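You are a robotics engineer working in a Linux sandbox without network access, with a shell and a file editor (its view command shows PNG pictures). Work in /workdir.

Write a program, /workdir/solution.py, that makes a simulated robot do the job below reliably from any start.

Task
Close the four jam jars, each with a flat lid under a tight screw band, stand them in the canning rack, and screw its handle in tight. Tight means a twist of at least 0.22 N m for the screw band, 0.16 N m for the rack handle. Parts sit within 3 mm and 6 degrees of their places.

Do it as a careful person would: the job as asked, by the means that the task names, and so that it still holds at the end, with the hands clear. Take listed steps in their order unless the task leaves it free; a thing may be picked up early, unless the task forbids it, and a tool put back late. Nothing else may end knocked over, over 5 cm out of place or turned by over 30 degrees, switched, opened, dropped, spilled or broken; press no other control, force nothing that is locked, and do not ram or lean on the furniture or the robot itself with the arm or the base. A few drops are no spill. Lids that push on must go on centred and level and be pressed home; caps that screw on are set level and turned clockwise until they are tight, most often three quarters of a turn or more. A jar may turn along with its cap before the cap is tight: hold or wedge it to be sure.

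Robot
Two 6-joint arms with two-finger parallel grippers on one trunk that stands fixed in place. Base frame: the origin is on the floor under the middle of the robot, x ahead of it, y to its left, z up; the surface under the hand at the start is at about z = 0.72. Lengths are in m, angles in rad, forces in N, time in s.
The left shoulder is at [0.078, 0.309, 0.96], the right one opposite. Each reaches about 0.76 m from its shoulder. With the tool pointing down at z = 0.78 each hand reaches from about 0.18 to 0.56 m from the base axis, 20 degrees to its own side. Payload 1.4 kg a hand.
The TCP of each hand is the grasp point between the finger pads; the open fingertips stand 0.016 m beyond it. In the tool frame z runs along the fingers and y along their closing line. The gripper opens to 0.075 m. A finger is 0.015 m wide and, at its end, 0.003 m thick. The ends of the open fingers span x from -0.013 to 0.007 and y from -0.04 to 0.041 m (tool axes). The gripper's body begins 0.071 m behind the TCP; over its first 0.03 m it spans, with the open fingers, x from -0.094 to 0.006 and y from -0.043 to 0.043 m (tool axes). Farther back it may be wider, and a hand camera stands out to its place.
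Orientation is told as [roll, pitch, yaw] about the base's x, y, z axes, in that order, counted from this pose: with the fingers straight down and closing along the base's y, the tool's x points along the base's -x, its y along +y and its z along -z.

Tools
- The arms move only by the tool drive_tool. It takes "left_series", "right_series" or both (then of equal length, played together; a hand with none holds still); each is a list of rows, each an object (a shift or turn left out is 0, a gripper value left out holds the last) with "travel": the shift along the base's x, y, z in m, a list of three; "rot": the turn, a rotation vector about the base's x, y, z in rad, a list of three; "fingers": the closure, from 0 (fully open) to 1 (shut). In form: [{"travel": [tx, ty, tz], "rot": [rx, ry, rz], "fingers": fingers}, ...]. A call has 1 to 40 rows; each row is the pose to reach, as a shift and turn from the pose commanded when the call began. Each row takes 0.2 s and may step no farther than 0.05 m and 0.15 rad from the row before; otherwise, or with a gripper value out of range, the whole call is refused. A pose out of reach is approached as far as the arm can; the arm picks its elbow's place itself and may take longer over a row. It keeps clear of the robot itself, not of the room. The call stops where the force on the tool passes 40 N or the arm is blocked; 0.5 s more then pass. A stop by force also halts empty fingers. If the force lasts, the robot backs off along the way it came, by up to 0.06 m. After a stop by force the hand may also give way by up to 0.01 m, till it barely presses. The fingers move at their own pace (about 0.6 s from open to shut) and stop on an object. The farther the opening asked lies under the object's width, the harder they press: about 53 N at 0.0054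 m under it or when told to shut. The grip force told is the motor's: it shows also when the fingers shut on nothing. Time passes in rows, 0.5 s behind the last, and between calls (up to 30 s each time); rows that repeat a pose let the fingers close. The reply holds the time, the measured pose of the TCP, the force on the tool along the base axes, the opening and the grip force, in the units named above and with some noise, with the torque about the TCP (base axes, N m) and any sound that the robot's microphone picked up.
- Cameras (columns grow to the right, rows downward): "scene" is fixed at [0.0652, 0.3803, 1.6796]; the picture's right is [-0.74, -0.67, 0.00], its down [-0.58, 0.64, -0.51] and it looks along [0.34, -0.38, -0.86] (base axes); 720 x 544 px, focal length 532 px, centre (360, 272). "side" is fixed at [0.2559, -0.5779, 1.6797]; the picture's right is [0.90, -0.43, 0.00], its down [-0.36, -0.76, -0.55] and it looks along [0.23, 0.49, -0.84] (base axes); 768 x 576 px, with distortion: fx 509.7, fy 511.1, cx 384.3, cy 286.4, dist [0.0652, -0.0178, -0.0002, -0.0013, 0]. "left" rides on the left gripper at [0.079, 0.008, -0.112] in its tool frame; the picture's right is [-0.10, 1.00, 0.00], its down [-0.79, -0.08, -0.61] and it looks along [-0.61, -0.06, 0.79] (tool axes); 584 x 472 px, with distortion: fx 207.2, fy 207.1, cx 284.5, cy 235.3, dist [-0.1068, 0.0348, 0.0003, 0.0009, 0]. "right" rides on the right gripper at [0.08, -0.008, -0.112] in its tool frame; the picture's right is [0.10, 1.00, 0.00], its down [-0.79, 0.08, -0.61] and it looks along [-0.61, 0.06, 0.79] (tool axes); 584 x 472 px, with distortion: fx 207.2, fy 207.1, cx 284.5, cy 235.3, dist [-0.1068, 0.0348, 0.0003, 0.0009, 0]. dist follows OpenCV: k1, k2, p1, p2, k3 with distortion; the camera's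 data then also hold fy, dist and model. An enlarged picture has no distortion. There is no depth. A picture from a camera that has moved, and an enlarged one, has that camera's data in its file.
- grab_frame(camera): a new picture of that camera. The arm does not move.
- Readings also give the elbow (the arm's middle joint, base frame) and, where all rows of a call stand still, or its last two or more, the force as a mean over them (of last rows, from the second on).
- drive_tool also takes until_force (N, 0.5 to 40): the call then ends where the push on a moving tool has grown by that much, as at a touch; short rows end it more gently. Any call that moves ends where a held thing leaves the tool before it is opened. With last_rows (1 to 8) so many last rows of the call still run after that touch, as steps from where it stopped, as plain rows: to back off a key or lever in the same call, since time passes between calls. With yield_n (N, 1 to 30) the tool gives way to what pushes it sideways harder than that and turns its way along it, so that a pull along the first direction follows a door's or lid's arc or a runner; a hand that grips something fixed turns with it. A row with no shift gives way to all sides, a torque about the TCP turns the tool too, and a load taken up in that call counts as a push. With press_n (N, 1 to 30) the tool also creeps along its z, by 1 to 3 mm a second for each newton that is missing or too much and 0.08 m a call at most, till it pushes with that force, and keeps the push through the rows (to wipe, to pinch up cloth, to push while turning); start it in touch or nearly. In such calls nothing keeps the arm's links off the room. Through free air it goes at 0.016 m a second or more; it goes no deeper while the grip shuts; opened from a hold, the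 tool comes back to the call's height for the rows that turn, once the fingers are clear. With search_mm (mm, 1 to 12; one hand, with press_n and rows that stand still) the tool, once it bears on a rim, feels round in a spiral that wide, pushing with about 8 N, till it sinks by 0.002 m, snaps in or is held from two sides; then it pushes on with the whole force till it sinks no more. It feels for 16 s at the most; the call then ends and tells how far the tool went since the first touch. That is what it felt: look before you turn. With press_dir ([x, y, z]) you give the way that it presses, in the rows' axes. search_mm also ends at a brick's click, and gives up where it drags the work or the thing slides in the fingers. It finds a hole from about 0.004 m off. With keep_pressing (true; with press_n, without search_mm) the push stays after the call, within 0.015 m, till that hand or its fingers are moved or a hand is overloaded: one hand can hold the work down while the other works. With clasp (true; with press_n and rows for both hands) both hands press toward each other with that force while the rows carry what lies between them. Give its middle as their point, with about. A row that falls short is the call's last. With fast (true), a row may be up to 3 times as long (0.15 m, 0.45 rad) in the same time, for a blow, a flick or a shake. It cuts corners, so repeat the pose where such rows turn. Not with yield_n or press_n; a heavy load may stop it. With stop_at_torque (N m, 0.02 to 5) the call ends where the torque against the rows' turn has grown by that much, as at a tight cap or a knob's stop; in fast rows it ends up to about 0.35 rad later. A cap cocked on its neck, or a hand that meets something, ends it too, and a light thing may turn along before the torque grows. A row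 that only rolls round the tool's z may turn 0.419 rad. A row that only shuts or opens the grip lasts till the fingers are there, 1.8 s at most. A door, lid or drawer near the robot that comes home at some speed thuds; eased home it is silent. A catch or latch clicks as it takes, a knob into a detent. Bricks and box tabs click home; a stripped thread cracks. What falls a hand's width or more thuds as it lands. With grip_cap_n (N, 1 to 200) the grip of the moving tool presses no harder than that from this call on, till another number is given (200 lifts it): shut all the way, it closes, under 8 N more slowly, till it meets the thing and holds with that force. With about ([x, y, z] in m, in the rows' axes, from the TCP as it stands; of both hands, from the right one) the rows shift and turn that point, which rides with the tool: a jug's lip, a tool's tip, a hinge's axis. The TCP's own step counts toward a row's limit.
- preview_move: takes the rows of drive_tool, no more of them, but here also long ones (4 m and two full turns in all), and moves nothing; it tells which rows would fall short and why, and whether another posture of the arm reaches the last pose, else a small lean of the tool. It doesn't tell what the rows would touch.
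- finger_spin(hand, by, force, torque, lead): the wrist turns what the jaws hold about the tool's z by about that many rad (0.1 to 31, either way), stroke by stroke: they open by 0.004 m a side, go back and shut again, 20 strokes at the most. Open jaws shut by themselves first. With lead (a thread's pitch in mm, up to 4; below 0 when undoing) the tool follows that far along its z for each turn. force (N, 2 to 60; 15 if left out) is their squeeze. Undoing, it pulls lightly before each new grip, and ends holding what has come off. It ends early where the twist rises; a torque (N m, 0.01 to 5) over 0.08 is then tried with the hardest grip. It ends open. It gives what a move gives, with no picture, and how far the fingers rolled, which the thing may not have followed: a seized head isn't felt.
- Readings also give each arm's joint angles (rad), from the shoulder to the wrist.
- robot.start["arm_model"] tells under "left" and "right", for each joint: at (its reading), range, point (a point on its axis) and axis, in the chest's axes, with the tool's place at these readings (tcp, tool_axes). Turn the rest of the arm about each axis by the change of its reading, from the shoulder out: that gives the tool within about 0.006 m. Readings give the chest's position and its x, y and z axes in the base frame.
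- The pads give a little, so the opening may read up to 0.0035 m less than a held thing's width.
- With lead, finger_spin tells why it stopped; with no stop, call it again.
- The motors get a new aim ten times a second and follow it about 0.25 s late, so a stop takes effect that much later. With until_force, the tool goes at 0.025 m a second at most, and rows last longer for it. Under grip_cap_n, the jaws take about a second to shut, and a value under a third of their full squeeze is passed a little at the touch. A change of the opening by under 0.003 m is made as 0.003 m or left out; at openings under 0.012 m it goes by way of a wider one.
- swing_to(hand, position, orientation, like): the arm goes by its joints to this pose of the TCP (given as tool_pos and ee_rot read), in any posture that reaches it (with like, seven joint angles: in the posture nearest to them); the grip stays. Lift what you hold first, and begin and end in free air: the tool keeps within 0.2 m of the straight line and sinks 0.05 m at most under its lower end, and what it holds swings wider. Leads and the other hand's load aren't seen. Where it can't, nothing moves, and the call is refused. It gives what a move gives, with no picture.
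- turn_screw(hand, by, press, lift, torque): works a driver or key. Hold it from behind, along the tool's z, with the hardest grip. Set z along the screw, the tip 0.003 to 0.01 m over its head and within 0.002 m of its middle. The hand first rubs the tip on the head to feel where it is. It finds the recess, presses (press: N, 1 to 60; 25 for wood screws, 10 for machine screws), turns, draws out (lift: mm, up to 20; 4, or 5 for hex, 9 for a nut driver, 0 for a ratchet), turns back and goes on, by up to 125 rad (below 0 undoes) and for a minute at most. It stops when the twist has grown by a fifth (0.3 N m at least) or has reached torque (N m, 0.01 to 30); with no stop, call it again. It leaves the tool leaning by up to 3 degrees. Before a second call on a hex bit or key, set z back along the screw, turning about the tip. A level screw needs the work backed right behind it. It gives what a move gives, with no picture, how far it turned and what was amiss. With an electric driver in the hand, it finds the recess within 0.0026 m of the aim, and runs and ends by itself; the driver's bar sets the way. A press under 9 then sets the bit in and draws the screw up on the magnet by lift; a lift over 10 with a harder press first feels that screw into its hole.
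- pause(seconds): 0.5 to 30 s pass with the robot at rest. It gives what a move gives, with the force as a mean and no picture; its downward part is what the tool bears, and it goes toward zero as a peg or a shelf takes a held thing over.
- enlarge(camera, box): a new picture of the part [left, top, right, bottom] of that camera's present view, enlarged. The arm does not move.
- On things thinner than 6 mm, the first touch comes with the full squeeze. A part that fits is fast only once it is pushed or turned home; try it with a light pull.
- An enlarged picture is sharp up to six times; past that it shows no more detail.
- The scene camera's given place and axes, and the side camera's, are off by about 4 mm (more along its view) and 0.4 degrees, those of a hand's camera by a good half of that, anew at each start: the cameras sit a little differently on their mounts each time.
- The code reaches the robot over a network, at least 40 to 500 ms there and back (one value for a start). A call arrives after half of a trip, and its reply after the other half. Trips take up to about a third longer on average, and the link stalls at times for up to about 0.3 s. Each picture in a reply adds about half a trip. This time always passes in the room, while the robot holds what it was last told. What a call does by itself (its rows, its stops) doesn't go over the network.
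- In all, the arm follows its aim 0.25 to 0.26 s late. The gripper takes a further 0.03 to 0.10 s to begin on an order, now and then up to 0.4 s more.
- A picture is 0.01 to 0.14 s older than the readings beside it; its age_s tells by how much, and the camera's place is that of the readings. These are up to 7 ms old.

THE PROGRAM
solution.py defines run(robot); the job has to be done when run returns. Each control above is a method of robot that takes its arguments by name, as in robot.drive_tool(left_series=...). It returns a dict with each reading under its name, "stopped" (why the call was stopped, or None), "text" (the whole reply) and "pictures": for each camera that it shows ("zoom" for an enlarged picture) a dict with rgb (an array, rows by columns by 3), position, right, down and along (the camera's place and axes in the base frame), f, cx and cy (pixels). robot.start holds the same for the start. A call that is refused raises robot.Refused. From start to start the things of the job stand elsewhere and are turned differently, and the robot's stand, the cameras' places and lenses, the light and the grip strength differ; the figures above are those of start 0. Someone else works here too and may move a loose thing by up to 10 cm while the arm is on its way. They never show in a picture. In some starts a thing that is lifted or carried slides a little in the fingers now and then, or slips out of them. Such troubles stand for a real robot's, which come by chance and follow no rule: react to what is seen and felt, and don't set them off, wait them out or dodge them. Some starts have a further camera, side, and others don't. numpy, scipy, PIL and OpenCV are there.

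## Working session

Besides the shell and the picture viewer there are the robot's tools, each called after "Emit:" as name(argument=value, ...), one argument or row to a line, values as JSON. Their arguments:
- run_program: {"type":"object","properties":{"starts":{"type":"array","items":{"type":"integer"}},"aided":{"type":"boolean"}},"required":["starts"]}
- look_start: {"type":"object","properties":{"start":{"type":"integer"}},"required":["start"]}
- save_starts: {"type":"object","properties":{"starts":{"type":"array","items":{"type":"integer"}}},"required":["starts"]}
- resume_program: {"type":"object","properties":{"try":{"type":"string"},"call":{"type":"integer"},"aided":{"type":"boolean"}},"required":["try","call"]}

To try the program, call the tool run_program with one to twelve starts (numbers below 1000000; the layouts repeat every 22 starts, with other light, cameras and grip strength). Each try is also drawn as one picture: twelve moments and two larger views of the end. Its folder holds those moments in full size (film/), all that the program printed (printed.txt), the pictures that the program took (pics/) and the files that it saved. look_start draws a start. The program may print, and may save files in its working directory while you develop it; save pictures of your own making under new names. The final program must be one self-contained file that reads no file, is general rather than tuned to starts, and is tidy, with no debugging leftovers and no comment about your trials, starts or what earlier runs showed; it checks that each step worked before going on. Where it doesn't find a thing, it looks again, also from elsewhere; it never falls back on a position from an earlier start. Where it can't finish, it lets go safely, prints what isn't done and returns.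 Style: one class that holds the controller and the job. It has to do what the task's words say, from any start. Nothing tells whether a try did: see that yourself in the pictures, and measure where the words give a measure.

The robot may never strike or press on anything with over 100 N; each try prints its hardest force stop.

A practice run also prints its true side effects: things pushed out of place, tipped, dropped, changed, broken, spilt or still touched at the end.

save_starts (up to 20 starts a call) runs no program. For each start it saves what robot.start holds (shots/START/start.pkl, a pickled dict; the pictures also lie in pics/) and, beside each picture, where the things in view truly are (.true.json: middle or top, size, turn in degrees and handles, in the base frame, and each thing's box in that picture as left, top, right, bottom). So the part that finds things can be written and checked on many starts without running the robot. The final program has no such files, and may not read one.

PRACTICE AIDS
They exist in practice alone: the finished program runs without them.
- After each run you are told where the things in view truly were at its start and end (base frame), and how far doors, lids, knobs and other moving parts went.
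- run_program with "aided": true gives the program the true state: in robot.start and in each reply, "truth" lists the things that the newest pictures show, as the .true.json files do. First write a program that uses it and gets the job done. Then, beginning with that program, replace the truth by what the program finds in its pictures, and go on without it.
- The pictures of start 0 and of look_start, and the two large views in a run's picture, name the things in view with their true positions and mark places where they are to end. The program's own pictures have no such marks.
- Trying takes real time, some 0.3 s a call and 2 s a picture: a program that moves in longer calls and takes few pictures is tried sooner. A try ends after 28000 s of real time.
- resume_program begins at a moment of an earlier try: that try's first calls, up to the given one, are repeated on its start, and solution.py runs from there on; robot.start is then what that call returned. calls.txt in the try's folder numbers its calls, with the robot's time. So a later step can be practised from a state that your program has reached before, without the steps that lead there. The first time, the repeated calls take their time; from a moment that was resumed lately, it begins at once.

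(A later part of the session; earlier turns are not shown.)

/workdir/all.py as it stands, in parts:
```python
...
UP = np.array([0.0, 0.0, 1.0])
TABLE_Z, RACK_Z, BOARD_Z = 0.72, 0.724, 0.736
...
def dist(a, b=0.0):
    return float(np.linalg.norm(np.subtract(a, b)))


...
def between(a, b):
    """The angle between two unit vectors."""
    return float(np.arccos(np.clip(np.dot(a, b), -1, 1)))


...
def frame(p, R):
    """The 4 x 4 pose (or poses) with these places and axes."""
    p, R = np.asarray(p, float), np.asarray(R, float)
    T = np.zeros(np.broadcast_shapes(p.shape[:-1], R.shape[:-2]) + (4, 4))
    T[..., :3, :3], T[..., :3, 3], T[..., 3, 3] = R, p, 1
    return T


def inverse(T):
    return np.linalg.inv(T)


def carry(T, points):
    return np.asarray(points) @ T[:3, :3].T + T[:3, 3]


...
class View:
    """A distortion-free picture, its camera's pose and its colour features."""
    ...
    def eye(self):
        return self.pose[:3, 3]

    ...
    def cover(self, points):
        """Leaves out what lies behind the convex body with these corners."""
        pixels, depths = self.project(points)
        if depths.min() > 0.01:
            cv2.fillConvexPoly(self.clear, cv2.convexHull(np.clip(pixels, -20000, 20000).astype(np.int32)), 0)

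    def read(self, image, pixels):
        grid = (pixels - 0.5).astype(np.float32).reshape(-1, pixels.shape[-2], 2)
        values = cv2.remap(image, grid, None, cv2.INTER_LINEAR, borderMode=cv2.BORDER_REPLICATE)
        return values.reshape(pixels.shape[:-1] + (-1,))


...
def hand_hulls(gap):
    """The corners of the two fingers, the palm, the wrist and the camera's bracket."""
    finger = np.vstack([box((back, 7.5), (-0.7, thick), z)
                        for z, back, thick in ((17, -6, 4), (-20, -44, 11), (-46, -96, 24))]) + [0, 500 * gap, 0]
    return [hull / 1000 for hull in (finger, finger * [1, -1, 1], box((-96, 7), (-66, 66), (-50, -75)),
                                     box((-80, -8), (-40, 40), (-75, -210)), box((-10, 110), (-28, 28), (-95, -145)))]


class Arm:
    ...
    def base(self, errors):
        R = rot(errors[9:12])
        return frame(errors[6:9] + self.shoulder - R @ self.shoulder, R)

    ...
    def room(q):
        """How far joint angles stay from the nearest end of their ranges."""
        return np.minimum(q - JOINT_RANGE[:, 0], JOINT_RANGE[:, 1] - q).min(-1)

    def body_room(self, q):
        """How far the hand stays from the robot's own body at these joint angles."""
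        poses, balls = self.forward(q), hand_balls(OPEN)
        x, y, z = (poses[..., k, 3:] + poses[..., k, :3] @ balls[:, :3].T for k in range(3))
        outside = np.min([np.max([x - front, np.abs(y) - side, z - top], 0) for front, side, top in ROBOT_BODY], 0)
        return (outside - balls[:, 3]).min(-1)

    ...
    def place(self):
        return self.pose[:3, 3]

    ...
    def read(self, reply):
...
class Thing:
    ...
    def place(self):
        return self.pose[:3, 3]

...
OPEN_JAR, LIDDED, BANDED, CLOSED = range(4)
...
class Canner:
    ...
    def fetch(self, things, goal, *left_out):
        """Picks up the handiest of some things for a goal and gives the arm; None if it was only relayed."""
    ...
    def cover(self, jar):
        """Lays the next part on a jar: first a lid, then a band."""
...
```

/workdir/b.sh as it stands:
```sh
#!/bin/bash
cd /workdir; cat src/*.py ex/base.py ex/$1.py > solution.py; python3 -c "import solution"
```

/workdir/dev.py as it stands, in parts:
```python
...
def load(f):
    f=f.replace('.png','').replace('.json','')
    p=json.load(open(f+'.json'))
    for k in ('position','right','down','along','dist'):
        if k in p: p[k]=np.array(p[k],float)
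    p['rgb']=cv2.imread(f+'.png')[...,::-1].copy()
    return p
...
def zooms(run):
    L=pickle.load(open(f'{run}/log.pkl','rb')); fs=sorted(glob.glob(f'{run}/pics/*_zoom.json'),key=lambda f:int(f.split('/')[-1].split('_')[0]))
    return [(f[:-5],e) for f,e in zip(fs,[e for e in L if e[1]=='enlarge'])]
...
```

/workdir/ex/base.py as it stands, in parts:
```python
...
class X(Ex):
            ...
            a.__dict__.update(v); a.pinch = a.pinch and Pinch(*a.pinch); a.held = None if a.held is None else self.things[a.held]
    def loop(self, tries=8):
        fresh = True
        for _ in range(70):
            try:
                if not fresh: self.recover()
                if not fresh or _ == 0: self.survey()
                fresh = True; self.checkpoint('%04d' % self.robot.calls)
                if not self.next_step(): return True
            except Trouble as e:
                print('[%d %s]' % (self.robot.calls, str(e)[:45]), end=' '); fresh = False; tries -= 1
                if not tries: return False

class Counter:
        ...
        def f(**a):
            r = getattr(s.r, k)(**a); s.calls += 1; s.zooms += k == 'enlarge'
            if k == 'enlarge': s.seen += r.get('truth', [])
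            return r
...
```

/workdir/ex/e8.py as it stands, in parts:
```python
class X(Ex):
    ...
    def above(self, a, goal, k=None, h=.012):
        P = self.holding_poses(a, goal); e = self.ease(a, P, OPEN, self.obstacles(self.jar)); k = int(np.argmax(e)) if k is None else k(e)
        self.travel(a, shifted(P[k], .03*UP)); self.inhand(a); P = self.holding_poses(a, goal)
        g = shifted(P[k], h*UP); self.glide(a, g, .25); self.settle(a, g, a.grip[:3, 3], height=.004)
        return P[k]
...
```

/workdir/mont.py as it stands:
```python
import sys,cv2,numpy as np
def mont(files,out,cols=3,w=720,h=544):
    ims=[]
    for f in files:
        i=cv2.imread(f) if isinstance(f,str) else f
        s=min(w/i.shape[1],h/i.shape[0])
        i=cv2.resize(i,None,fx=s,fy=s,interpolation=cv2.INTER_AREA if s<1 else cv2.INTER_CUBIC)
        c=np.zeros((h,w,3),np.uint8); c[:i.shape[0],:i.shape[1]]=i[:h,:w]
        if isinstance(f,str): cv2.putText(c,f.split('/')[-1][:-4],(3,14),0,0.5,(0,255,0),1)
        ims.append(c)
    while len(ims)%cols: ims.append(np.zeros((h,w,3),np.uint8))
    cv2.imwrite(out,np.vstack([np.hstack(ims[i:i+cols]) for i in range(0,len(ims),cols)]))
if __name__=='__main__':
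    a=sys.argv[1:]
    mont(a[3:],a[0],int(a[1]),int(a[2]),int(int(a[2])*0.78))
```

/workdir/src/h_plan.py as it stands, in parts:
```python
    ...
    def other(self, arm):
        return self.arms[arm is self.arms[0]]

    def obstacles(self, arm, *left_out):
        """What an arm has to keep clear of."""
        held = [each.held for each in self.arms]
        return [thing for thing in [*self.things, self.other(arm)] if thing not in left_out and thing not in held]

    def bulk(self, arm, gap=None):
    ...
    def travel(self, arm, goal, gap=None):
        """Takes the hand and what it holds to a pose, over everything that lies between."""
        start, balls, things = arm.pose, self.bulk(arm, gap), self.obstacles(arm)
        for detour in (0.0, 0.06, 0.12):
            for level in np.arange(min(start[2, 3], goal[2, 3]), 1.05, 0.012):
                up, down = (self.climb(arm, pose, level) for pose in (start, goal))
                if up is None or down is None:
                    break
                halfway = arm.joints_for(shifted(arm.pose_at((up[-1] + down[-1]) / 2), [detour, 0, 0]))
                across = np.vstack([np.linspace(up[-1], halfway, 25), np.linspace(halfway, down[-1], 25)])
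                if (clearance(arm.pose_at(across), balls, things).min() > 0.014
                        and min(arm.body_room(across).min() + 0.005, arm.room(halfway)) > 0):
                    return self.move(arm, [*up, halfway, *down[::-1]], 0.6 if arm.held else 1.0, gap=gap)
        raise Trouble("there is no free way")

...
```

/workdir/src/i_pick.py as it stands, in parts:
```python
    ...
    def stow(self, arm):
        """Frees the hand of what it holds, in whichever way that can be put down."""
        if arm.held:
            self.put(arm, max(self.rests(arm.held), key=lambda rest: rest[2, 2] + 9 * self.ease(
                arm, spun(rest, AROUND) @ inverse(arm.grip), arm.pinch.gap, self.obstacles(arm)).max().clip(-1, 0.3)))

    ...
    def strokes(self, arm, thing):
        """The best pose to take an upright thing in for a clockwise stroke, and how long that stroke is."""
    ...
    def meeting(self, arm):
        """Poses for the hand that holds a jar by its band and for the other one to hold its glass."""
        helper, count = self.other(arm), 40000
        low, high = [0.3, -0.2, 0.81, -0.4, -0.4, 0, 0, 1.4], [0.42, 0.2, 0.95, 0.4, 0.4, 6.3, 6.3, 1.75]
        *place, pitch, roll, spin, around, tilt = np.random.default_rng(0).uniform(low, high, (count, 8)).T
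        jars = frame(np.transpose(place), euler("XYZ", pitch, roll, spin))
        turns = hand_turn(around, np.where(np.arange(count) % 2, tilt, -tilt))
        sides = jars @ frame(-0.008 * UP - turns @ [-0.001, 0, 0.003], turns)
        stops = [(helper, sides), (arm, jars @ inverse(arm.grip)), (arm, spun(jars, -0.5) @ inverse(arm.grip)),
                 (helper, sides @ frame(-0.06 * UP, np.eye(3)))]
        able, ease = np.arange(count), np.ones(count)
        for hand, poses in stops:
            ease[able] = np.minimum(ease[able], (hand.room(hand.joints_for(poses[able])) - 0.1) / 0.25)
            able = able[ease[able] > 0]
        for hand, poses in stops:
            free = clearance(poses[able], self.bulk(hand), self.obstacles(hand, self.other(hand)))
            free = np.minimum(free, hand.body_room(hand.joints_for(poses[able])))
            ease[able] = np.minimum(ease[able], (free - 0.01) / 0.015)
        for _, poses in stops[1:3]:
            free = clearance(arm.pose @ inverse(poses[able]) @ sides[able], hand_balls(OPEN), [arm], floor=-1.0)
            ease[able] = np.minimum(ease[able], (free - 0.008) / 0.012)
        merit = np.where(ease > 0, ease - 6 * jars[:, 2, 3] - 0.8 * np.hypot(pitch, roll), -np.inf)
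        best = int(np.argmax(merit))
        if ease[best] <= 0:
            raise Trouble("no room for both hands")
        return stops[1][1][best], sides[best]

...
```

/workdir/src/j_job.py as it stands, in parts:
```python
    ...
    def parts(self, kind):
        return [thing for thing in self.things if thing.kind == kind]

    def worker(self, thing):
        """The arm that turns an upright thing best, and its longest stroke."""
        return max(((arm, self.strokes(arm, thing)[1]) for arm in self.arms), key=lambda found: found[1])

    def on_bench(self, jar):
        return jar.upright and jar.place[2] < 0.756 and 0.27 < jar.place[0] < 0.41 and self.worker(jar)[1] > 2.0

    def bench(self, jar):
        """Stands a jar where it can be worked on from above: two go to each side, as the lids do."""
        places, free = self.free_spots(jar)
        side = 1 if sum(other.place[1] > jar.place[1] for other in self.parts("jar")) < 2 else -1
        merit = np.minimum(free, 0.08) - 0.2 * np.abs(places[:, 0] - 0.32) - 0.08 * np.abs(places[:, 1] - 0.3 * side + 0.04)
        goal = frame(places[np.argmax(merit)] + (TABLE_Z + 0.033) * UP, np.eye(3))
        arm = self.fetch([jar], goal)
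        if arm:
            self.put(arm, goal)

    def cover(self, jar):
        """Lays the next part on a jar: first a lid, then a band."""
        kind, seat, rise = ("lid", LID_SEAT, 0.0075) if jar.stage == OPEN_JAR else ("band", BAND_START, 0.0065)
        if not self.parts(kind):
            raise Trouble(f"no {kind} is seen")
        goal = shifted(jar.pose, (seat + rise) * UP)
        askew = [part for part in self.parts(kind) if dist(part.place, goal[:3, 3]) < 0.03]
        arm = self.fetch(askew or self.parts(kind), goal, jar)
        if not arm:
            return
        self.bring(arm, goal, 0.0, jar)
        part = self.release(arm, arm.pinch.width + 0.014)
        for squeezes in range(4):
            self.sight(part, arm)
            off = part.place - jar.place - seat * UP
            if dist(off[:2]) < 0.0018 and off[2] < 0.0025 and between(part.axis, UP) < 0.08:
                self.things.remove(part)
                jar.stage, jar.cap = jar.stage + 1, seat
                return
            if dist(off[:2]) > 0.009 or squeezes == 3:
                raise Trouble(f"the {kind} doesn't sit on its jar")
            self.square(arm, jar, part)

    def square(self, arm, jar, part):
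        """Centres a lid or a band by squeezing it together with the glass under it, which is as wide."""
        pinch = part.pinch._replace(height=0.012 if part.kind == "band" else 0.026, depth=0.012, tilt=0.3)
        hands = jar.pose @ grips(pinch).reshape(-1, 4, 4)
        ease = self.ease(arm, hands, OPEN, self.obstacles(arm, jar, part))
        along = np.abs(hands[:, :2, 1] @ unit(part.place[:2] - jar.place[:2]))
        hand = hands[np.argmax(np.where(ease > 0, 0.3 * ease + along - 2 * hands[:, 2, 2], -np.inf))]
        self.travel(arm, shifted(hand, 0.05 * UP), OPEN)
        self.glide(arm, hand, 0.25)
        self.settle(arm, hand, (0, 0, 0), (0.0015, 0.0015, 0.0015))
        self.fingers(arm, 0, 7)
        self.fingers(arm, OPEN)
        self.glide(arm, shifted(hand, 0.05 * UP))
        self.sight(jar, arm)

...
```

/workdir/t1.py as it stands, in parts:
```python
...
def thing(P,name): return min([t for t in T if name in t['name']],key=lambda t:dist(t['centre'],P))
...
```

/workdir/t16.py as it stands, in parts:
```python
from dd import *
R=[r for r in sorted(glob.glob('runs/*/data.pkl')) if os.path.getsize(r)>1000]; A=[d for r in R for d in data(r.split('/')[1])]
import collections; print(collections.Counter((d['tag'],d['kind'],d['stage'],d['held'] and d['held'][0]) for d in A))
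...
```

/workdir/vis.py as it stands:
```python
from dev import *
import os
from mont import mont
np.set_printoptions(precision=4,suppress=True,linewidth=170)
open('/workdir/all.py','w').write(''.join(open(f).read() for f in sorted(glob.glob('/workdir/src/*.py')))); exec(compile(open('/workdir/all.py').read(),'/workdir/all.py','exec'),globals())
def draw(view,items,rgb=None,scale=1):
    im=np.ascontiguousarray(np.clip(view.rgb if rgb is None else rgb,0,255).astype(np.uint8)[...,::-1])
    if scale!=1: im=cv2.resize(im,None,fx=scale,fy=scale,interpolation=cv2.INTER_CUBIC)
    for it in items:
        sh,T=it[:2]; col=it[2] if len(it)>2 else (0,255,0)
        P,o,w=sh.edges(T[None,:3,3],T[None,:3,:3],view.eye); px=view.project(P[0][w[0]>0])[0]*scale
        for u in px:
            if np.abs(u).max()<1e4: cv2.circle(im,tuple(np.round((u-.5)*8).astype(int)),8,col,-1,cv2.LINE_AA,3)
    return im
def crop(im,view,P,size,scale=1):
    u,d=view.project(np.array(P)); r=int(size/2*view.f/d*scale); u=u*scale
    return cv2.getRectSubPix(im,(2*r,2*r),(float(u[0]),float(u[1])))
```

```bash
cd /workdir; python3 - <<'E'
def sub(f,a,b):
    s=open(f).read(); assert s.count(a)==1,(f,a,s.count(a)); open(f,'w').write(s.replace(a,b))
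sub('src/j_job.py','''        side = 1 if sum(other.place[1] > jar.place[1] for other in self.parts("jar")) < 2 else -1
''','''        side = self.side_for(jar)
''')
sub('src/j_job.py','''    def on_bench(self, jar):
        return jar.upright and jar.place[2] < 0.756 and 0.27 < jar.place[0] < 0.41 and self.worker(jar)[1] > 2.0
''','''    def side_for(self, jar):
        """The side to close a jar on: two go to each, as the lids do."""
        return 1 if sum(other.place[1] > jar.place[1] for other in self.parts("jar")) < 2 else -1

    def on_bench(self, jar):
        x, y, z = jar.place
        placed = z < 0.756 and 0.26 < x < 0.41 and (jar.stage >= BANDED or self.side_for(jar) * (y + 0.04) > 0.1)
        return jar.upright and placed and self.worker(jar)[1] > 2.0
''')
sub('src/j_job.py','"""Stands a jar where it can be worked on from above: two go to each side, as the lids do."""','"""Stands a jar where it can be worked on from above."""')
sub('src/j_job.py','''        goal = frame(places[np.argmax(merit)] + (TABLE_Z + 0.033) * UP, np.eye(3))''','''        merit -= side * (places[:, 1] + 0.04) < 0.115
        goal = frame(places[np.argmax(merit)] + (TABLE_Z + 0.033) * UP, np.eye(3))''')
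sub('src/h_plan.py','''        for detour in (0.0, 0.06, 0.12):''','''        closest = min(arm.body_room(arm.joints), 0) - 0.005
        for detour in (0.0, 0.06, 0.12):''')
sub('src/h_plan.py',"min(arm.body_room(across).min() + 0.005, arm.room(halfway)) > 0","arm.body_room(across).min() > closest and arm.room(halfway) > 0")
E
./b.sh e17; (python3 mock.py 1 5 12 13 14 2>&1 | sed 's/l 0 0 33; b 0 0 30; S0 0.00 0.00;/./g' | cut -c1-200) > m1.txt 2>&1 & (cd /workdir; python3 mock.py 11 15 19 20 8 2>&1 | sed 's/l 0 0 33; b 0 0 30; S0 0.00 0.00;/./g' | cut -c1-200) > m2.txt; wait; cat m1.txt m2.txt
```

```text
== mock 1
. . . [517 no lid is within reach] [536 no lid is within reach] [552 no lid is within reach] [568 no lid is within reach] [584 no lid is within reach] [600 no lid is within reach] [616 no lid is withi
== mock 5
. . . . RACKED 709
tilt 68 -0.92
calls 458 clock 1008
== mock 12
. l 0 0 33; b 0 0 30; S1 0.00 0.00; . . RACKED 715
tilt 68 -0.92
calls 463 clock 1002
== mock 13
. . . . RACKED 705
tilt 38 -0.61
calls 452 clock 981
== mock 14
[79 no jar is within reach] [95 no jar is within reach] [108 no jar is within reach] [121 no jar is within reach] [134 no jar is within reach] [147 no jar is within reach] [160 no jar is within reach]
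== mock 11
. . . . RACKED 688
tilt 68 -0.92
calls 456 clock 1001
== mock 15
. . . [475 no lid is within reach] [491 no lid is within reach] [504 no lid is within reach] [517 no lid is within reach] [530 no lid is within reach] [543 no lid is within reach] [556 no lid is withi
== mock 19
. . . . RACKED 783
tilt 68 -0.92
calls 544 clock 966
== mock 20
l 0 0 33; b 0 0 30; [147 there is no free way] S0 0.00 0.00; . . [471 no lid is within reach] [487 no lid is within reach] [500 no lid is within reach] [513 no lid is within reach] [526 no lid is with
== mock 8
. . . . RACKED 709
tilt 45 -0.71
calls 457 clock 997
```

```bash
cd /workdir; python3 - <<'E'
def sub(f,a,b):
    s=open(f).read(); assert s.count(a)==1,(f,a,s.count(a)); open(f,'w').write(s.replace(a,b))
sub('src/j_job.py','''        arm = self.fetch(askew or self.parts(kind), goal, jar)
''','''        beside = [part for part in self.parts(kind) if (part.place[1] + 0.04) * (jar.place[1] + 0.04) > 0]
        arm = self.fetch(askew or beside or self.parts(kind), goal, jar)
''')
sub('ex/base.py',"print('[%d %s]' % (self.robot.calls, str(e)[:45]), end=' ');","import traceback; print('[%d %s %s]' % (self.robot.calls, str(e)[:45], '/'.join(f.name for f in traceback.extract_tb(e.__traceback__)[2:5])), end=' '); self.mock and self.debug(e);")
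sub('ex/base.py',"    def loop(self","    def debug(self, e): print([(a.place.round(2), a.joints.round(2)) for a in self.arms], [(t.kind, t.place.round(2)) for t in self.things if t.kind in ('jar', 'lid')])\n    def loop(self")
E
./b.sh e17; (python3 mock.py 1 15 2>&1 | sed 's/l 0 0 33; b 0 0 30; S0 0.00 0.00;/./g' | cut -c1-900|head -4) > m1.txt 2>&1 & (cd /workdir; python3 mock.py 20 2>&1 | sed 's/l 0 0 33; b 0 0 30; S0 0.00 0.00;/./g' | cut -c1-900 | head -4) > m2.txt; wait; cat m1.txt m2.txt
```

```text
== mock 1
[115 no lid is within reach cover/fetch] [(array([0.16, 0.55, 0.95]), array([-1.19,  0.16,  1.77,  1.21,  1.59,  0.01])), (array([0.31, 0.12, 0.79]), array([ 0.82,  0.81,  1.61,  0.35,  0.69, -1.1 ]))] [('jar', array([0.31, 0.12, 0.75])), ('lid', array([0.56, 0.17, 0.75])), ('jar', array([0.31, 0.24, 0.75])), ('lid', array([0.56, 0.25, 0.75])), ('jar', array([ 0.31, -0.46,  0.75])), ('lid', array([ 0.56, -0.29,  0.75])), ('jar', array([ 0.31, -0.34,  0.75])), ('lid', array([ 0.55, -0.37,  0.75]))]
. . . . RACKED 796
tilt 83 -0.99
== mock 20
l 0 0 33; b 0 0 30; [146 there is no free way screw_on/regrip/take] [(array([0.16, 0.55, 0.95]), array([-1.19,  0.16,  1.77,  1.21,  1.59,  0.01])), (array([0.29, 0.14, 0.84]), array([1.  , 0.95, 0.98, 1.21, 1.56, 1.78]))] [('jar', array([0.29, 0.14, 0.75])), ('jar', array([0.31, 0.26, 0.75])), ('lid', array([0.56, 0.24, 0.75])), ('jar', array([ 0.31, -0.2 ,  0.75])), ('lid', array([ 0.48, -0.29,  0.75])), ('jar', array([ 0.31, -0.46,  0.75])), ('lid', array([ 0.49, -0.37,  0.75]))]
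S0 0.00 0.00; . . . RACKED 700
tilt 60 -0.87
```

```bash
cd /workdir; python3 - <<'E'
def sub(f,a,b,n=1):
    s=open(f).read(); assert s.count(a)==n,(f,a,s.count(a)); open(f,'w').write(s.replace(a,b))
sub('src/h_plan.py','''    def obstacles(self, arm, *left_out):
        """What an arm has to keep clear of."""
        held = [each.held for each in self.arms]
        return [thing for thing in [*self.things, self.other(arm)] if thing not in left_out and thing not in held]
''','''    def obstacles(self, *left_out):
        """What a hand has to keep clear of."""
        left_out += tuple(arm.held for arm in self.arms)
        return [thing for thing in self.things if thing not in left_out]
''')
sub('src/h_plan.py',"self.obstacles(arm)","[*self.obstacles(), self.other(arm)]")
import re
for f in ('src/i_pick.py','src/j_job.py'):
    s=open(f).read(); s=s.replace('self.obstacles(arm, ','self.obstacles(').replace('self.obstacles(arm)','self.obstacles()').replace('self.obstacles(hand, self.other(hand))','self.obstacles()'); open(f,'w').write(s)
sub('src/j_job.py','''        return max(((arm, self.strokes(arm, thing)[1]) for arm in self.arms), key=lambda found: found[1])''',
'''        strokes = [(arm, self.strokes(arm, thing)[1]) for arm in self.arms]
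        return max(strokes, key=lambda found: found[1] - 3 * dist(found[0].shoulder, thing.place))''')
E
./b.sh e17; (python3 mock.py 1 15 2>&1 | sed 's/l 0 0 33; b 0 0 30; S0 0.00 0.00;/./g' | cut -c1-300|head -8) > m1.txt 2>&1 & (cd /workdir; python3 mock.py 20 19 2>&1 | sed 's/l 0 0 33; b 0 0 30; S0 0.00 0.00;/./g' | cut -c1-300 | head -8) > m2.txt; wait; cat m1.txt m2.txt
```

```text
== mock 1
. . . . RACKED 784
tilt 83 -0.99
calls 545 clock 958
== mock 15
. . . . RACKED 698
tilt 75 -0.97
calls 456 clock 991
== mock 20
. . . . RACKED 690
tilt 60 -0.87
calls 459 clock 994
== mock 19
. . . . RACKED 784
tilt 68 -0.92
calls 545 clock 976
```

Emit:
run_program(
  starts=[45,47,50,54,62,64],
  aided=true,
)

```text
start 45: the program crashed; ended at 1162 s after 627 calls; force stops 0; side effects: none; picture: runs/021_start45/film.png
truly, at the start (base frame, m): canning rack middle [0.499, -0.079, 0.737], turned 5.0 degrees; strawberry jam jar middle [0.686, -0.055, 0.753], turned 7.0 degrees; flat lid middle [0.559, 0.168, 0.747], turned -88.0 degrees; strawberry jam jar middle [0.646, 0.337, 0.769], turned 113.0 degrees; flat lid middle [0.557, 0.248, 0.747], turned -88.0 degrees; strawberry jam jar middle [0.647, -0.29, 0.769], turned -77.0 degrees; flat lid middle [0.557, -0.286, 0.747], turned -92.0 degrees; strawberry jam jar middle [0.644, -0.37, 0.769], turned -52.0 degrees; flat lid middle [0.554, -0.366, 0.747], turned -92.0 degrees; screw band middle [0.445, 0.159, 0.743], turned -16.0 degrees; screw band middle [0.41, 0.298, 0.739], turned -115.0 degrees; screw band middle [0.404, -0.263, 0.737], turned 129.0 degrees; screw band middle [0.412, -0.386, 0.741], turned 136.0 degrees; rack handle middle [0.654, -0.447, 0.749], turned -117.0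 degrees; jam jar board middle [0.562, 0.243, 0.732], turned -88.0 degrees; jam jar board middle [0.559, -0.361, 0.733], turned -92.0 degrees
truly, at the end (base frame, m): 
rack err [-5.8 -2.7  0. ] 0.5 left True 8 1.8 right True 8 1.7 
(grip jar [ 1. -5.  1.] 2 ) l -5 -5 34 t6; [180 the lid doesn't sit on its jar cover] l -5 -5 34 t6; l 0 0 33; b 0 0 36; S-2 0.49 -0.39; l -1 0 33; [365 the fingers missed the band cover/fetch/take] b -3 -1 38 t5; b 0 0 36; S-2 0.50 -0.39; l -2 -1 33; l -1 1 33; (grip band [ 3. -3. -0.] 2 ) [573 band gone cover/sight] (grip band [ 2. -4.  2.] 1 ) Traceback (most recent call last):
  File "<frozen runpy>", line 203, in _run_module_as_main
  File "<frozen runpy>", line 88, in _run_code
  File "solution.py", line 1563, in run
    if c.loop():
       ~~~~~~^^
  File "solution.py", line 1546, in loop
    if not self.next_step(): return True
           ~~~~~~~~~~~~~~^^
  File "solution.py", line 1383, in next_step
    self.cover(open_jars[0])
    ~~~~~~~~~~^^^^^^^^^^^^^^
  File "solution.py", line 1299, in cover
    self.sight(part, arm)
    ~~~~~~~~~~^^^^^^^^^^^
  File "solution.py", line 1479, in sight
    t = self.record('again' if th.screwed and th.stage == BANDED else 'sight', th, arm, .25 if th.kind == 'rack' else .12); p = np.array(t['centre'])
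  File "solution.py", line 1475, in record
    t = self.tr(th)
  File "solution.py", line 1469, in tr
    return min([t for t in self.T if k in t['name'] and 'board' not in t['name']], key=lambda t: dist(t['centre'], th.place if place is None else place))
ValueError: min() iterable argument is empty

start 47: the program crashed; ended at 705 s after 393 calls; force stops 0; side effects: none; picture: runs/021_start47/film.png
truly, at the start (base frame, m): canning rack middle [0.467, -0.06, 0.737], turned -110.0 degrees; strawberry jam jar middle [0.689, -0.028, 0.753], turned -45.0 degrees; flat lid middle [0.564, 0.147, 0.747], turned -90.0 degrees; strawberry jam jar middle [0.651, 0.302, 0.769], turned 4.0 degrees; flat lid middle [0.564, 0.227, 0.747], turned -90.0 degrees; strawberry jam jar middle [0.698, -0.253, 0.769], turned 15.0 degrees; flat lid middle [0.563, -0.264, 0.747], turned -90.0 degrees; strawberry jam jar middle [0.672, -0.36, 0.769], turned 117.0 degrees; flat lid middle [0.563, -0.344, 0.747], turned -90.0 degrees; screw band middle [0.419, 0.139, 0.739], turned -43.0 degrees; screw band middle [0.47, 0.324, 0.743], turned 27.0 degrees; screw band middle [0.404, -0.292, 0.735], turned 153.0 degrees; screw band middle [0.421, -0.392, 0.74], turned 159.0 degrees; rack handle middle [0.475, -0.465, 0.742], turned -14.0 degrees; jam jar board middle [0.569, 0.222, 0.732], turned -90.0 degrees; yellow t-shirt middle [0.571, -0.701, 0.752], its own corners (two of the hem, then the upper outer ends) [[0.484, -0.709, 0.722], [0.557, -0.696, 0.721], [0.617, -0.8, 0.721], [0.513, -0.625, 0.721]], the middle of its top edge [0.659, -0.724, 0.722], 21% lying open
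truly, at the end (base frame, m): 
rack err [-1.4 -4.2  0. ] -0.0 left True 8 1.9 right True 8 1.9 
[126 jar gone bench/fetch/take] l 0 1 33; b 0 0 36; S-2 0.44 -0.42; l 0 0 33; l 0 0 33; Traceback (most recent call last):
  File "<frozen runpy>", line 203, in _run_module_as_main
  File "<frozen runpy>", line 88, in _run_code
  File "solution.py", line 1563, in run
    if c.loop():
       ~~~~~~^^
  File "solution.py", line 1546, in loop
    if not self.next_step(): return True
           ~~~~~~~~~~~~~~^^
  File "solution.py", line 1383, in next_step
    self.cover(open_jars[0])
    ~~~~~~~~~~^^^^^^^^^^^^^^
  File "solution.py", line 1299, in cover
    self.sight(part, arm)
    ~~~~~~~~~~^^^^^^^^^^^
  File "solution.py", line 1479, in sight
    t = self.record('again' if th.screwed and th.stage == BANDED else 'sight', th, arm, .25 if th.kind == 'rack' else .12); p = np.array(t['centre'])
  File "solution.py", line 1475, in record
    t = self.tr(th)
  File "solution.py", line 1469, in tr
    return min([t for t in self.T if k in t['name'] and 'board' not in t['name']], key=lambda t: dist(t['centre'], th.place if place is None else place))
ValueError: min() iterable argument is empty

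start 50: the program ran to its end; ended at 1091 s after 761 calls; force stops 0; side effects: none; picture: runs/021_start50/film.png
truly, at the start (base frame, m): canning rack middle [0.452, -0.143, 0.737], turned 179.0 degrees; strawberry jam jar middle [0.662, -0.131, 0.753], turned 18.0 degrees; flat lid middle [0.564, 0.092, 0.747], turned -88.0 degrees; strawberry jam jar middle [0.651, 0.175, 0.769], turned -98.0 degrees; flat lid middle [0.561, 0.172, 0.747], turned -88.0 degrees; strawberry jam jar middle [0.656, -0.337, 0.769], turned -74.0 degrees; flat lid middle [0.566, -0.338, 0.747], turned -89.0 degrees; strawberry jam jar middle [0.622, -0.497, 0.769], turned 24.0 degrees; flat lid middle [0.567, -0.418, 0.747], turned -89.0 degrees; screw band middle [0.416, 0.085, 0.738], turned -99.0 degrees; screw band middle [0.626, 0.264, 0.743], turned 105.0 degrees; screw band middle [0.381, -0.388, 0.727], turned 0.0 degrees; screw band middle [0.465, -0.376, 0.743], turned -87.0 degrees; rack handle middle [0.575, -0.563, 0.74], turned 132.0 degrees
truly, at the end (base frame, m): canning rack middle [0.452, -0.143, 0.737], turned 179.0 degrees; strawberry jam jar middle [0.306, 0.148, 0.753], turned 38.0 degrees; flat lid middle [0.291, 0.272, 0.786], turned -172.0 degrees; strawberry jam jar middle [0.29, 0.272, 0.753], turned 22.0 degrees; flat lid middle [0.307, 0.148, 0.786], turned 89.0 degrees; strawberry jam jar middle [0.274, -0.422, 0.753], turned -121.0 degrees; flat lid middle [0.274, -0.422, 0.786], turned -134.0 degrees; strawberry jam jar middle [0.305, -0.3, 0.753], turned -38.0 degrees; flat lid middle [0.305, -0.299, 0.786], turned 22.0 degrees; screw band middle [0.306, 0.148, 0.783], turned 122.0 degrees; screw band middle [0.29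, 0.272, 0.783], turned 118.0 degrees; screw band middle [0.274, -0.422, 0.783], turned -8.0 degrees; screw band middle [0.225, -0.388, 0.727], turned 23.0 degrees; rack handle middle [0.574, -0.562, 0.74], turned 132.0 degrees
rack err [ 4.  -3.3  0. ] 0.0 left True 8 1.3 right True 8 2.0 
l -1 0 33; b 0 0 36; S-0 0.45 -0.41; l -1 -1 33; b 0 0 36; S-2 0.49 -0.42; l -1 -1 33; b 1 2 39 t11; [463 band gone cover/sight] l -5 13 35; l -1 1 33; b 0 0 36; S-1 0.33 -0.30; S-1 0.41 -0.33; l 0 1 33; [650 no band is within reach cover/fetch] [671 no band is within reach cover/fetch] [689 no band is within reach cover/fetch] [707 no band is within reach cover/fetch] [725 no band is within reach cover/fetch] [743 no band is within reach cover/fetch] [761 no band is within reach cover/fetch]

start 54: the program ran to its end; ended at 1428 s after 869 calls; force stops 0; side effects: jj handle is still touched; picture: runs/021_start54/film.png
truly, at the start (base frame, m): canning rack middle [0.43, -0.048, 0.737], turned 10.0 degrees; strawberry jam jar middle [0.7, -0.104, 0.753], turned -122.0 degrees; flat lid middle [0.558, 0.155, 0.747], turned -90.0 degrees; strawberry jam jar middle [0.591, 0.32, 0.769], turned 35.0 degrees; flat lid middle [0.558, 0.235, 0.747], turned -90.0 degrees; strawberry jam jar middle [0.7, -0.278, 0.769], turned 137.0 degrees; flat lid middle [0.558, -0.275, 0.747], turned -90.0 degrees; strawberry jam jar middle [0.66, -0.381, 0.769], turned -116.0 degrees; flat lid middle [0.558, -0.355, 0.747], turned -90.0 degrees; screw band middle [0.379, 0.118, 0.727], turned -85.0 degrees; screw band middle [0.434, 0.239, 0.743], turned -84.0 degrees; screw band middle [0.383, -0.251, 0.727], turned -162.0 degrees; screw band middle [0.386, -0.345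, 0.727], turned 33.0 degrees; rack handle middle [0.518, -0.498, 0.743], turned -25.0 degrees; jam jar board middle [0.563, -0.35, 0.733], turned -90.0 degrees; yellow t-shirt middle [0.571, -0.701, 0.752], its own corners (two of the hem, then the upper outer ends) [[0.484, -0.709, 0.722], [0.557, -0.696, 0.721], [0.617, -0.8, 0.721], [0.513, -0.625, 0.721]], the middle of its top edge [0.659, -0.724, 0.722], 21% lying open
truly, at the end (base frame, m): canning rack middle [0.43, -0.048, 0.737], turned 10.0 degrees; strawberry jam jar middle [0.466, 0.005, 0.758], turned -102.0 degrees; flat lid middle [0.379, -0.012, 0.791], turned -20.0 degrees; strawberry jam jar middle [0.378, -0.012, 0.758], turned -28.0 degrees; flat lid middle [0.466, 0.004, 0.791], turned -54.0 degrees; strawberry jam jar middle [0.394, -0.1, 0.758], turned -41.0 degrees; flat lid middle [0.393, -0.099, 0.791], turned -66.0 degrees; strawberry jam jar middle [0.48, -0.083, 0.758], turned 53.0 degrees; flat lid middle [0.479, -0.083, 0.791], turned -134.0 degrees; screw band middle [0.378, -0.012, 0.788], turned 127.0 degrees; screw band middle [0.466, 0.005, 0.788], turned 59.0 degrees; screw band middle [0.394, -0.1, 0.788], turned -129.0 degrees; screw band middle [0.48, -0.083, 0.788], turned -145.0 degrees; rack handle middle [0.43, -0.049, 0.8], turned 156.0 degrees; jam jar board middle [0.562, 0.231, 0.732], turned -90.0 degrees; jam jar board middle [0.563, -0.35, 0.733], turned -90.0 degrees
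rack err [2.1 2.7 0. ] 0.0 left True 8 1.6 right True 8 1.6 
l 0 1 33; b 0 0 36; S-0 0.57 -0.46; l 2 0 33; l 0 -1 33; b 0 0 36; S-2 0.44 -0.33; l 0 0 33; [454 the fingers missed the band cover/fetch/take] b 0 0 36; S-1 0.39 -0.33; l 0 0 33; b 0 0 36; S-1 0.47 -0.42; RACKED 838
tilt 38 0.61

start 62: the program ran to its end; ended at 741 s after 523 calls; force stops 0; side effects: none; picture: runs/021_start62/film.png
truly, at the start (base frame, m): canning rack middle [0.504, -0.172, 0.737], turned -175.0 degrees; strawberry jam jar middle [0.676, -0.055, 0.753], turned -83.0 degrees; flat lid middle [0.558, 0.055, 0.747], turned -90.0 degrees; strawberry jam jar middle [0.55, 0.225, 0.769], turned 117.0 degrees; flat lid middle [0.558, 0.135, 0.747], turned -90.0 degrees; strawberry jam jar middle [0.682, -0.362, 0.769], turned 8.0 degrees; flat lid middle [0.558, -0.375, 0.747], turned -90.0 degrees; strawberry jam jar middle [0.638, -0.534, 0.769], turned -118.0 degrees; flat lid middle [0.558, -0.455, 0.747], turned -90.0 degrees; screw band middle [0.416, 0.001, 0.736], turned 142.0 degrees; screw band middle [0.406, 0.149, 0.737], turned -109.0 degrees; screw band middle [0.376, -0.419, 0.727], turned -15.0 degrees; screw band middle [0.438, -0.549, 0.743], turned -54.0 degrees; rack handle middle [0.496, -0.347, 0.749], turned 20.0 degrees; jam jar board middle [0.563, -0.45, 0.733], turned -90.0 degrees; jam jar board middle [0.563, 0.13, 0.732], turned -90.0 degrees
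truly, at the end (base frame, m): canning rack middle [0.504, -0.172, 0.737], turned -175.0 degrees; strawberry jam jar middle [0.348, 0.174, 0.753], turned 6.0 degrees; flat lid middle [0.309, 0.261, 0.786], turned -149.0 degrees; strawberry jam jar middle [0.309, 0.261, 0.753], turned 39.0 degrees; flat lid middle [0.348, 0.175, 0.786], turned 170.0 degrees; strawberry jam jar middle [0.305, -0.201, 0.753], turned -38.0 degrees; flat lid middle [0.558, -0.375, 0.747], turned -90.0 degrees; strawberry jam jar middle [0.305, -0.321, 0.753], turned -30.0 degrees; flat lid middle [0.558, -0.455, 0.747], turned -90.0 degrees; screw band middle [0.348, 0.174, 0.783], turned 178.0 degrees; screw band middle [0.257, 0.138, 0.748], turned -86.0 degrees; screw band middle [0.376, -0.419, 0.727], turned -15.0 degrees; screw band middle [0.438, -0.549, 0.743], turned -54.0 degrees; rack handle middle [0.495, -0.342, 0.749], turned 93.0 degrees
rack err [1.  1.3 0. ] -0.5 left True 8 1.0 right True 8 2.9 
(grip jar [0. 4. 2.] 1 ) l 0 0 33; b 7 -5 35 t30; [205 the band doesn't sit on its jar cover] b 7 -5 35 t30; (grip band [3. 3. 0.] 3 ) [252 band gone cover/sight] b 0 0 36; S-1 0.37 -0.33; l 0 0 33; l 0 0 33; [430 no band is within reach cover/fetch] [451 no band is within reach cover/fetch] [469 no band is within reach cover/fetch] [487 no band is within reach cover/fetch] [505 no band is within reach cover/fetch] [523 no band is within reach cover/fetch]

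start 64: the program ran to its end; ended at 851 s after 635 calls; force stops 0; side effects: jj lid2 is still touched; picture: runs/021_start64/film.png
truly, at the start (base frame, m): canning rack middle [0.485, -0.074, 0.737], turned -162.0 degrees; strawberry jam jar middle [0.7, -0.065, 0.753], turned -96.0 degrees; flat lid middle [0.558, 0.155, 0.747], turned -90.0 degrees; strawberry jam jar middle [0.544, 0.318, 0.769], turned -90.0 degrees; flat lid middle [0.558, 0.235, 0.747], turned -90.0 degrees; strawberry jam jar middle [0.575, -0.265, 0.769], turned 23.0 degrees; flat lid middle [0.481, -0.292, 0.747], turned -83.0 degrees; strawberry jam jar middle [0.581, -0.36, 0.769], turned -43.0 degrees; flat lid middle [0.491, -0.372, 0.747], turned -83.0 degrees; screw band middle [0.41, 0.115, 0.737], turned 31.0 degrees; screw band middle [0.426, 0.235, 0.743], turned -63.0 degrees; screw band middle [0.314, -0.362, 0.727], turned -127.0 degrees; screw band middle [0.42, -0.411, 0.743], turned 99.0 degrees; rack handle middle [0.553, -0.447, 0.749], turned 150.0 degrees; jam jar board middle [0.496, -0.366, 0.733], turned -83.0 degrees; yellow t-shirt middle [0.571, -0.701, 0.752], its own corners (two of the hem, then the upper outer ends) [[0.484, -0.709, 0.722], [0.557, -0.696, 0.721], [0.617, -0.8, 0.721], [0.513, -0.625, 0.721]], the middle of its top edge [0.659, -0.724, 0.722], 21% lying open
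truly, at the end (base frame, m): canning rack middle [0.485, -0.074, 0.737], turned -162.0 degrees; strawberry jam jar middle [0.288, 0.156, 0.753], turned -97.0 degrees; flat lid middle [0.289, 0.274, 0.786], turned 149.0 degrees; strawberry jam jar middle [0.289, 0.274, 0.753], turned -24.0 degrees; flat lid middle [0.288, 0.156, 0.786], turned 73.0 degrees; strawberry jam jar middle [0.262, -0.232, 0.748], turned -53.0 degrees; flat lid middle [0.158, -0.552, 0.939], turned -129.0 degrees; strawberry jam jar middle [0.304, -0.456, 0.753], turned -142.0 degrees; flat lid middle [0.491, -0.372, 0.747], turned -83.0 degrees; screw band middle [0.289, 0.274, 0.783], turned 163.0 degrees; screw band middle [0.288, 0.156, 0.783], turned 88.0 degrees; screw band middle [0.314, -0.362, 0.727], turned -127.0 degrees; screw band middle [0.364, -0.162, 0.727], turned 100.0 degrees; rack handle middle [0.555, -0.443, 0.749], turned 77.0 degrees; jam jar board middle [0.496, -0.366, 0.733], turned -83.0 degrees
rack err [10.3  4.   0. ] 0.2 left True 8 1.1 right True 8 1.5 
l 1 0 33; b -2 0 39 t8; b 0 0 36; S-2 0.48 -0.43; l -1 -1 33; b 0 0 36; S-2 0.42 -0.36; l -1 -2 33; [462 band gone cover/sight] l -5 -1 34 t5; [501 jar gone cover/bring/sight] [525 no room to put the lid bench/fetch/take] [547 no room to put the lid bench/fetch/take] [569 no room to put the lid bench/fetch/take] [591 no room to put the lid bench/fetch/take] [613 no room to put the lid bench/fetch/take] [635 no room to put the lid bench/fetch/take]
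```

```bash
cd /workdir; cat > dd.py <<'E'
from vis import *
def data(r):
    r=glob.glob('/workdir/runs/*'+r)[-1]; D=pickle.load(open(r+'/data.pkl','rb')); fs=sorted(glob.glob(r+'/pics/*_zoom.json'),key=lambda f:int(f.split('/')[-1].split('_')[0]))
    for i,d in enumerate(D):
        if 'views' not in d: d['views']=[dict(index=d['index'],pose=d['pose'],name='hand',hulls=[carry(d['tool'],h) for h in hand_hulls(d['gap'])[:3]])]
        for v in d['views']: v['f']=fs[v['index']][:-5]
        d['id']=r.split('/')[-1].replace('_start','/')+':%d'%i; d['call']=d['views'] and int(d['views'][0]['f'].split('/')[-1].split('_')[0])
    return D
def view(v,mask=True):
    w=View(load(v['f']),v['pose'])
    for h in v['hulls'] if mask else []: w.cover(h)
    return w
def near(d,k,p): return min([t for t in d['T'] if k in t['name'] and 'board' not in t['name']],key=lambda t:dist(t['centre'],p))
E
cat > t19.py <<'E'
from dd import *
D=data(sys.argv[1]); a,b=map(int,sys.argv[2:4]); ims=[]
for d in D:
    if a<=d['call']<=b and d['kind']:
        print(d['id'],d['call'],d['tag'],d['kind'],np.array(d['t']['centre']),d['t']['tilt'],'guess',d['guess'][:3,3],'tool',d['tool'] is not None and (d['tool'][:3,3],round(np.degrees(between(d['tool'][:3,2],-UP)))))
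        for v in d['views'][:2]: ims.append(cv2.imread(v['f']+'.png'))
mont(ims,'v/m.png',4,400,320)
E
sed -i '1s/^/import sys\n/' t19.py; python3 t19.py 021_start62 175 204; ls runs/021_start62/pics | wc -l; sed -n 170,205p runs/021_start62/calls.txt | tr '\n' ';'
```

```text
021/62:13 175 sight jar [ 0.305 -0.201  0.753] 0 guess [ 0.3057 -0.2017  0.753 ] tool (array([ 0.3067, -0.1989,  0.799 ]), 38)
021/62:14 181 sight lid [0.558 0.135 0.747] 0 guess [0.558 0.135 0.747] tool (array([0.5525, 0.1374, 0.7953]), 22)
021/62:15 189 held lid [0.296 0.143 0.82 ] 0 guess [0.2943 0.1406 0.8193] tool (array([0.2951, 0.1438, 0.8273]), 22)
021/62:16 192 sight jar [0.293 0.139 0.753] 0 guess [0.293 0.139 0.753] tool (array([0.2951, 0.1438, 0.8273]), 22)
594
170 304.1 s drive_tool;171 305.4 s drive_tool;172 306.7 s drive_tool;173 308.0 s drive_tool;174 309.5 s drive_tool;175 311.8 s drive_tool;176 312.0 s enlarge;177 312.3 s enlarge;178 312.6 s enlarge;179 317.9 s drive_tool;180 318.1 s enlarge;181 318.4 s enlarge;182 318.7 s enlarge;183 321.5 s drive_tool;184 323.0 s drive_tool;185 325.1 s drive_tool;186 330.6 s drive_tool;187 330.8 s enlarge;188 331.1 s enlarge;189 331.4 s enlarge;190 331.7 s enlarge;191 332.0 s enlarge;192 332.3 s enlarge;193 335.1 s drive_tool;194 336.6 s drive_tool;195 338.1 s drive_tool;196 339.4 s drive_tool;197 340.6 s drive_tool;198 342.1 s drive_tool;199 344.4 s drive_tool;200 344.6 s enlarge;201 344.9 s enlarge;202 345.2 s enlarge;203 345.5 s enlarge;204 345.8 s enlarge;205 346.1 s enlarge;
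```

View /workdir/v/m.png

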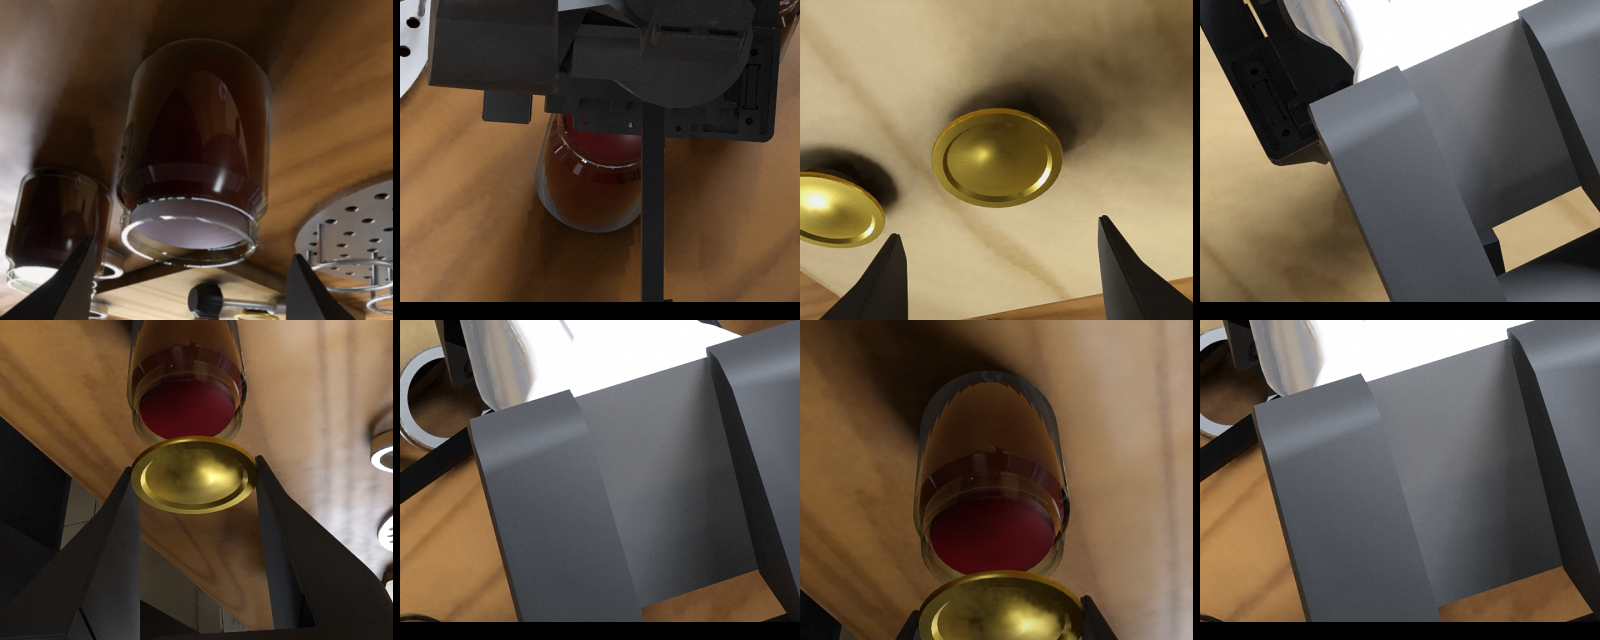

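```bash
cd /workdir; cat > t19.py <<'E'
import sys
from dd import *
ims=[]
for r in sys.argv[1:]:
  D=data(r)
  for i,d in enumerate(D):
    if d['kind']=='band' and d['tag']=='held' and i+2<len(D):
        j,e=D[i+1],D[i+2]; b=np.array(e['t']['centre'])-j['t']['centre']; G=inverse(d['tool'])@frame(d['t']['centre'],d['guess'][:3,:3])
        print(d['id'],'held-guess',((d['t']['centre']-d['guess'][:3,3])*1e3).round(1),d['t']['tilt'],'in tool',(G[:3,3]*1e3).round(1),'tilt',round(np.degrees(between(d['tool'][:3,2],-UP))),'y',d['tool'][:2,1].round(1),'gap %.1f'%(d['gap']*1e3),'->',(b*1e3).round(),e['t']['tilt'],'jar',(np.subtract(near(e,'jam jar',j['t']['centre'])['centre'],j['t']['centre'])*1e3).round())
E
python3 t19.py 021_start62 021_start64 021_start50 021_start45 021_start54 021_start47
```

```text
021/62:19 held-guess [ 0.8 -1.7  1.2] 1 in tool [-0.5 -1.6  9.7] tilt 7 y [-0.8  0.6] gap 55.5 -> [ 8. -5. 35.] 30 jar [1. 0. 0.]
021/62:25 held-guess [2.6 3.1 0.1] 3 in tool [ 3.5  2.1 10.7] tilt 22 y [ 1.  -0.2] gap 55.7 -> [-37.   0.  -5.] 90 jar [0. 0. 0.]
021/62:34 held-guess [ 2.  -0.7 -0.5] 2 in tool [-2.3 -2.1 11.6] tilt 7 y [-0.9  0.4] gap 55.6 -> [ 1.  0. 36.] 0 jar [1. 0. 0.]
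021/64:19 held-guess [-0.4 -0.2  0.5] 1 in tool [-1.3  0.2 11. ] tilt 0 y [-0.8  0.6] gap 55.8 -> [-2.  0. 39.] 8 jar [0. 0. 0.]
021/64:36 held-guess [1.  0.9 0.1] 2 in tool [-2.9 -0.8 11.6] tilt 7 y [-1.   0.1] gap 55.4 -> [ 0.  0. 36.] 0 jar [0. 0. 0.]
021/64:51 held-guess [-0.2  1.2  0.4] 1 in tool [ 0.2  0.4 11.6] tilt 0 y [0.9 0.5] gap 55.8 -> [ 56.  38. -26.] 180 jar [-3. -1.  0.]
021/50:19 held-guess [ 0.2  1.9 -0.7] 1 in tool [-2.7  0.8 12.2] tilt 15 y [-0.9  0.5] gap 55.7 -> [ 0.  1. 36.] 0 jar [0. 1. 0.]
021/50:34 held-guess [-0.7 -1.2  0.5] 0 in tool [-2.2 -0.8 12.7] tilt 22 y [1.  0.1] gap 55.5 -> [ 0.  0. 36.] 0 jar [0. 0. 0.]
021/50:49 held-guess [ 0.2  1.  -0.1] 1 in tool [-2.1  0.7 11.8] tilt 0 y [-0.5  0.9] gap 55.9 -> [ 1.  2. 39.] 11 jar [0. 0. 0.]
021/50:61 held-guess [-0.3  0.5 -0.7] 1 in tool [-1.1  0.5 12.4] tilt 0 y [-0.5  0.9] gap 55.9 -> [ 0.  0. 36.] 0 jar [0. 0. 0.]
021/45:25 held-guess [-0.7  0.7  1.1] 0 in tool [-0.5  1.  10.9] tilt 0 y [-0.8  0.6] gap 55.4 -> [ 0.  0. 36.] 0 jar [0. 0. 0.]
021/45:43 held-guess [-1.1 -0.3 -1.7] 2 in tool [-3.1  1.  14.8] tilt 7 y [-1.   0.2] gap 55.7 -> [-3. -1. 38.] 5 jar [0. 0. 0.]
021/45:62 held-guess [ 2.6 -3.3 -0. ] 2 in tool [ 0.3 -3.9 11. ] tilt 7 y [-0.9  0.5] gap 55.4 -> [ 62. -31. -26.] 180 jar [0. 0. 0.]
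021/54:19 held-guess [ 0.9 -0.1 -0.3] 0 in tool [-2.3 -0.6 10.9] tilt 0 y [-0.6  0.8] gap 55.6 -> [ 0.  0. 36.] 0 jar [0. 0. 0.]
021/54:36 held-guess [ 1.3  0.5 -1. ] 1 in tool [-1.9  1.1 12.8] tilt 0 y [0.5 0.9] gap 55.8 -> [ 0.  0. 36.] 0 jar [0. 0. 0.]
021/54:54 held-guess [ 1.2 -0.6  1.1] 1 in tool [ 0.  -1.2 10.6] tilt 1 y [-0.6  0.8] gap 55.2 -> [ 0.  0. 36.] 0 jar [0. 0. 0.]
021/54:69 held-guess [-0.1 -0.3  0.7] 0 in tool [-0.4 -0.  10.8] tilt 0 y [-0.9  0.5] gap 56.0 -> [ 0.  0. 36.] 0 jar [0. 0. 0.]
021/47:22 held-guess [1.3 0.7 0.6] 0 in tool [-3.1 -0.6 10.1] tilt 0 y [-0.8  0.6] gap 55.6 -> [ 0.  0. 36.] 0 jar [0. 0. 0.]
```

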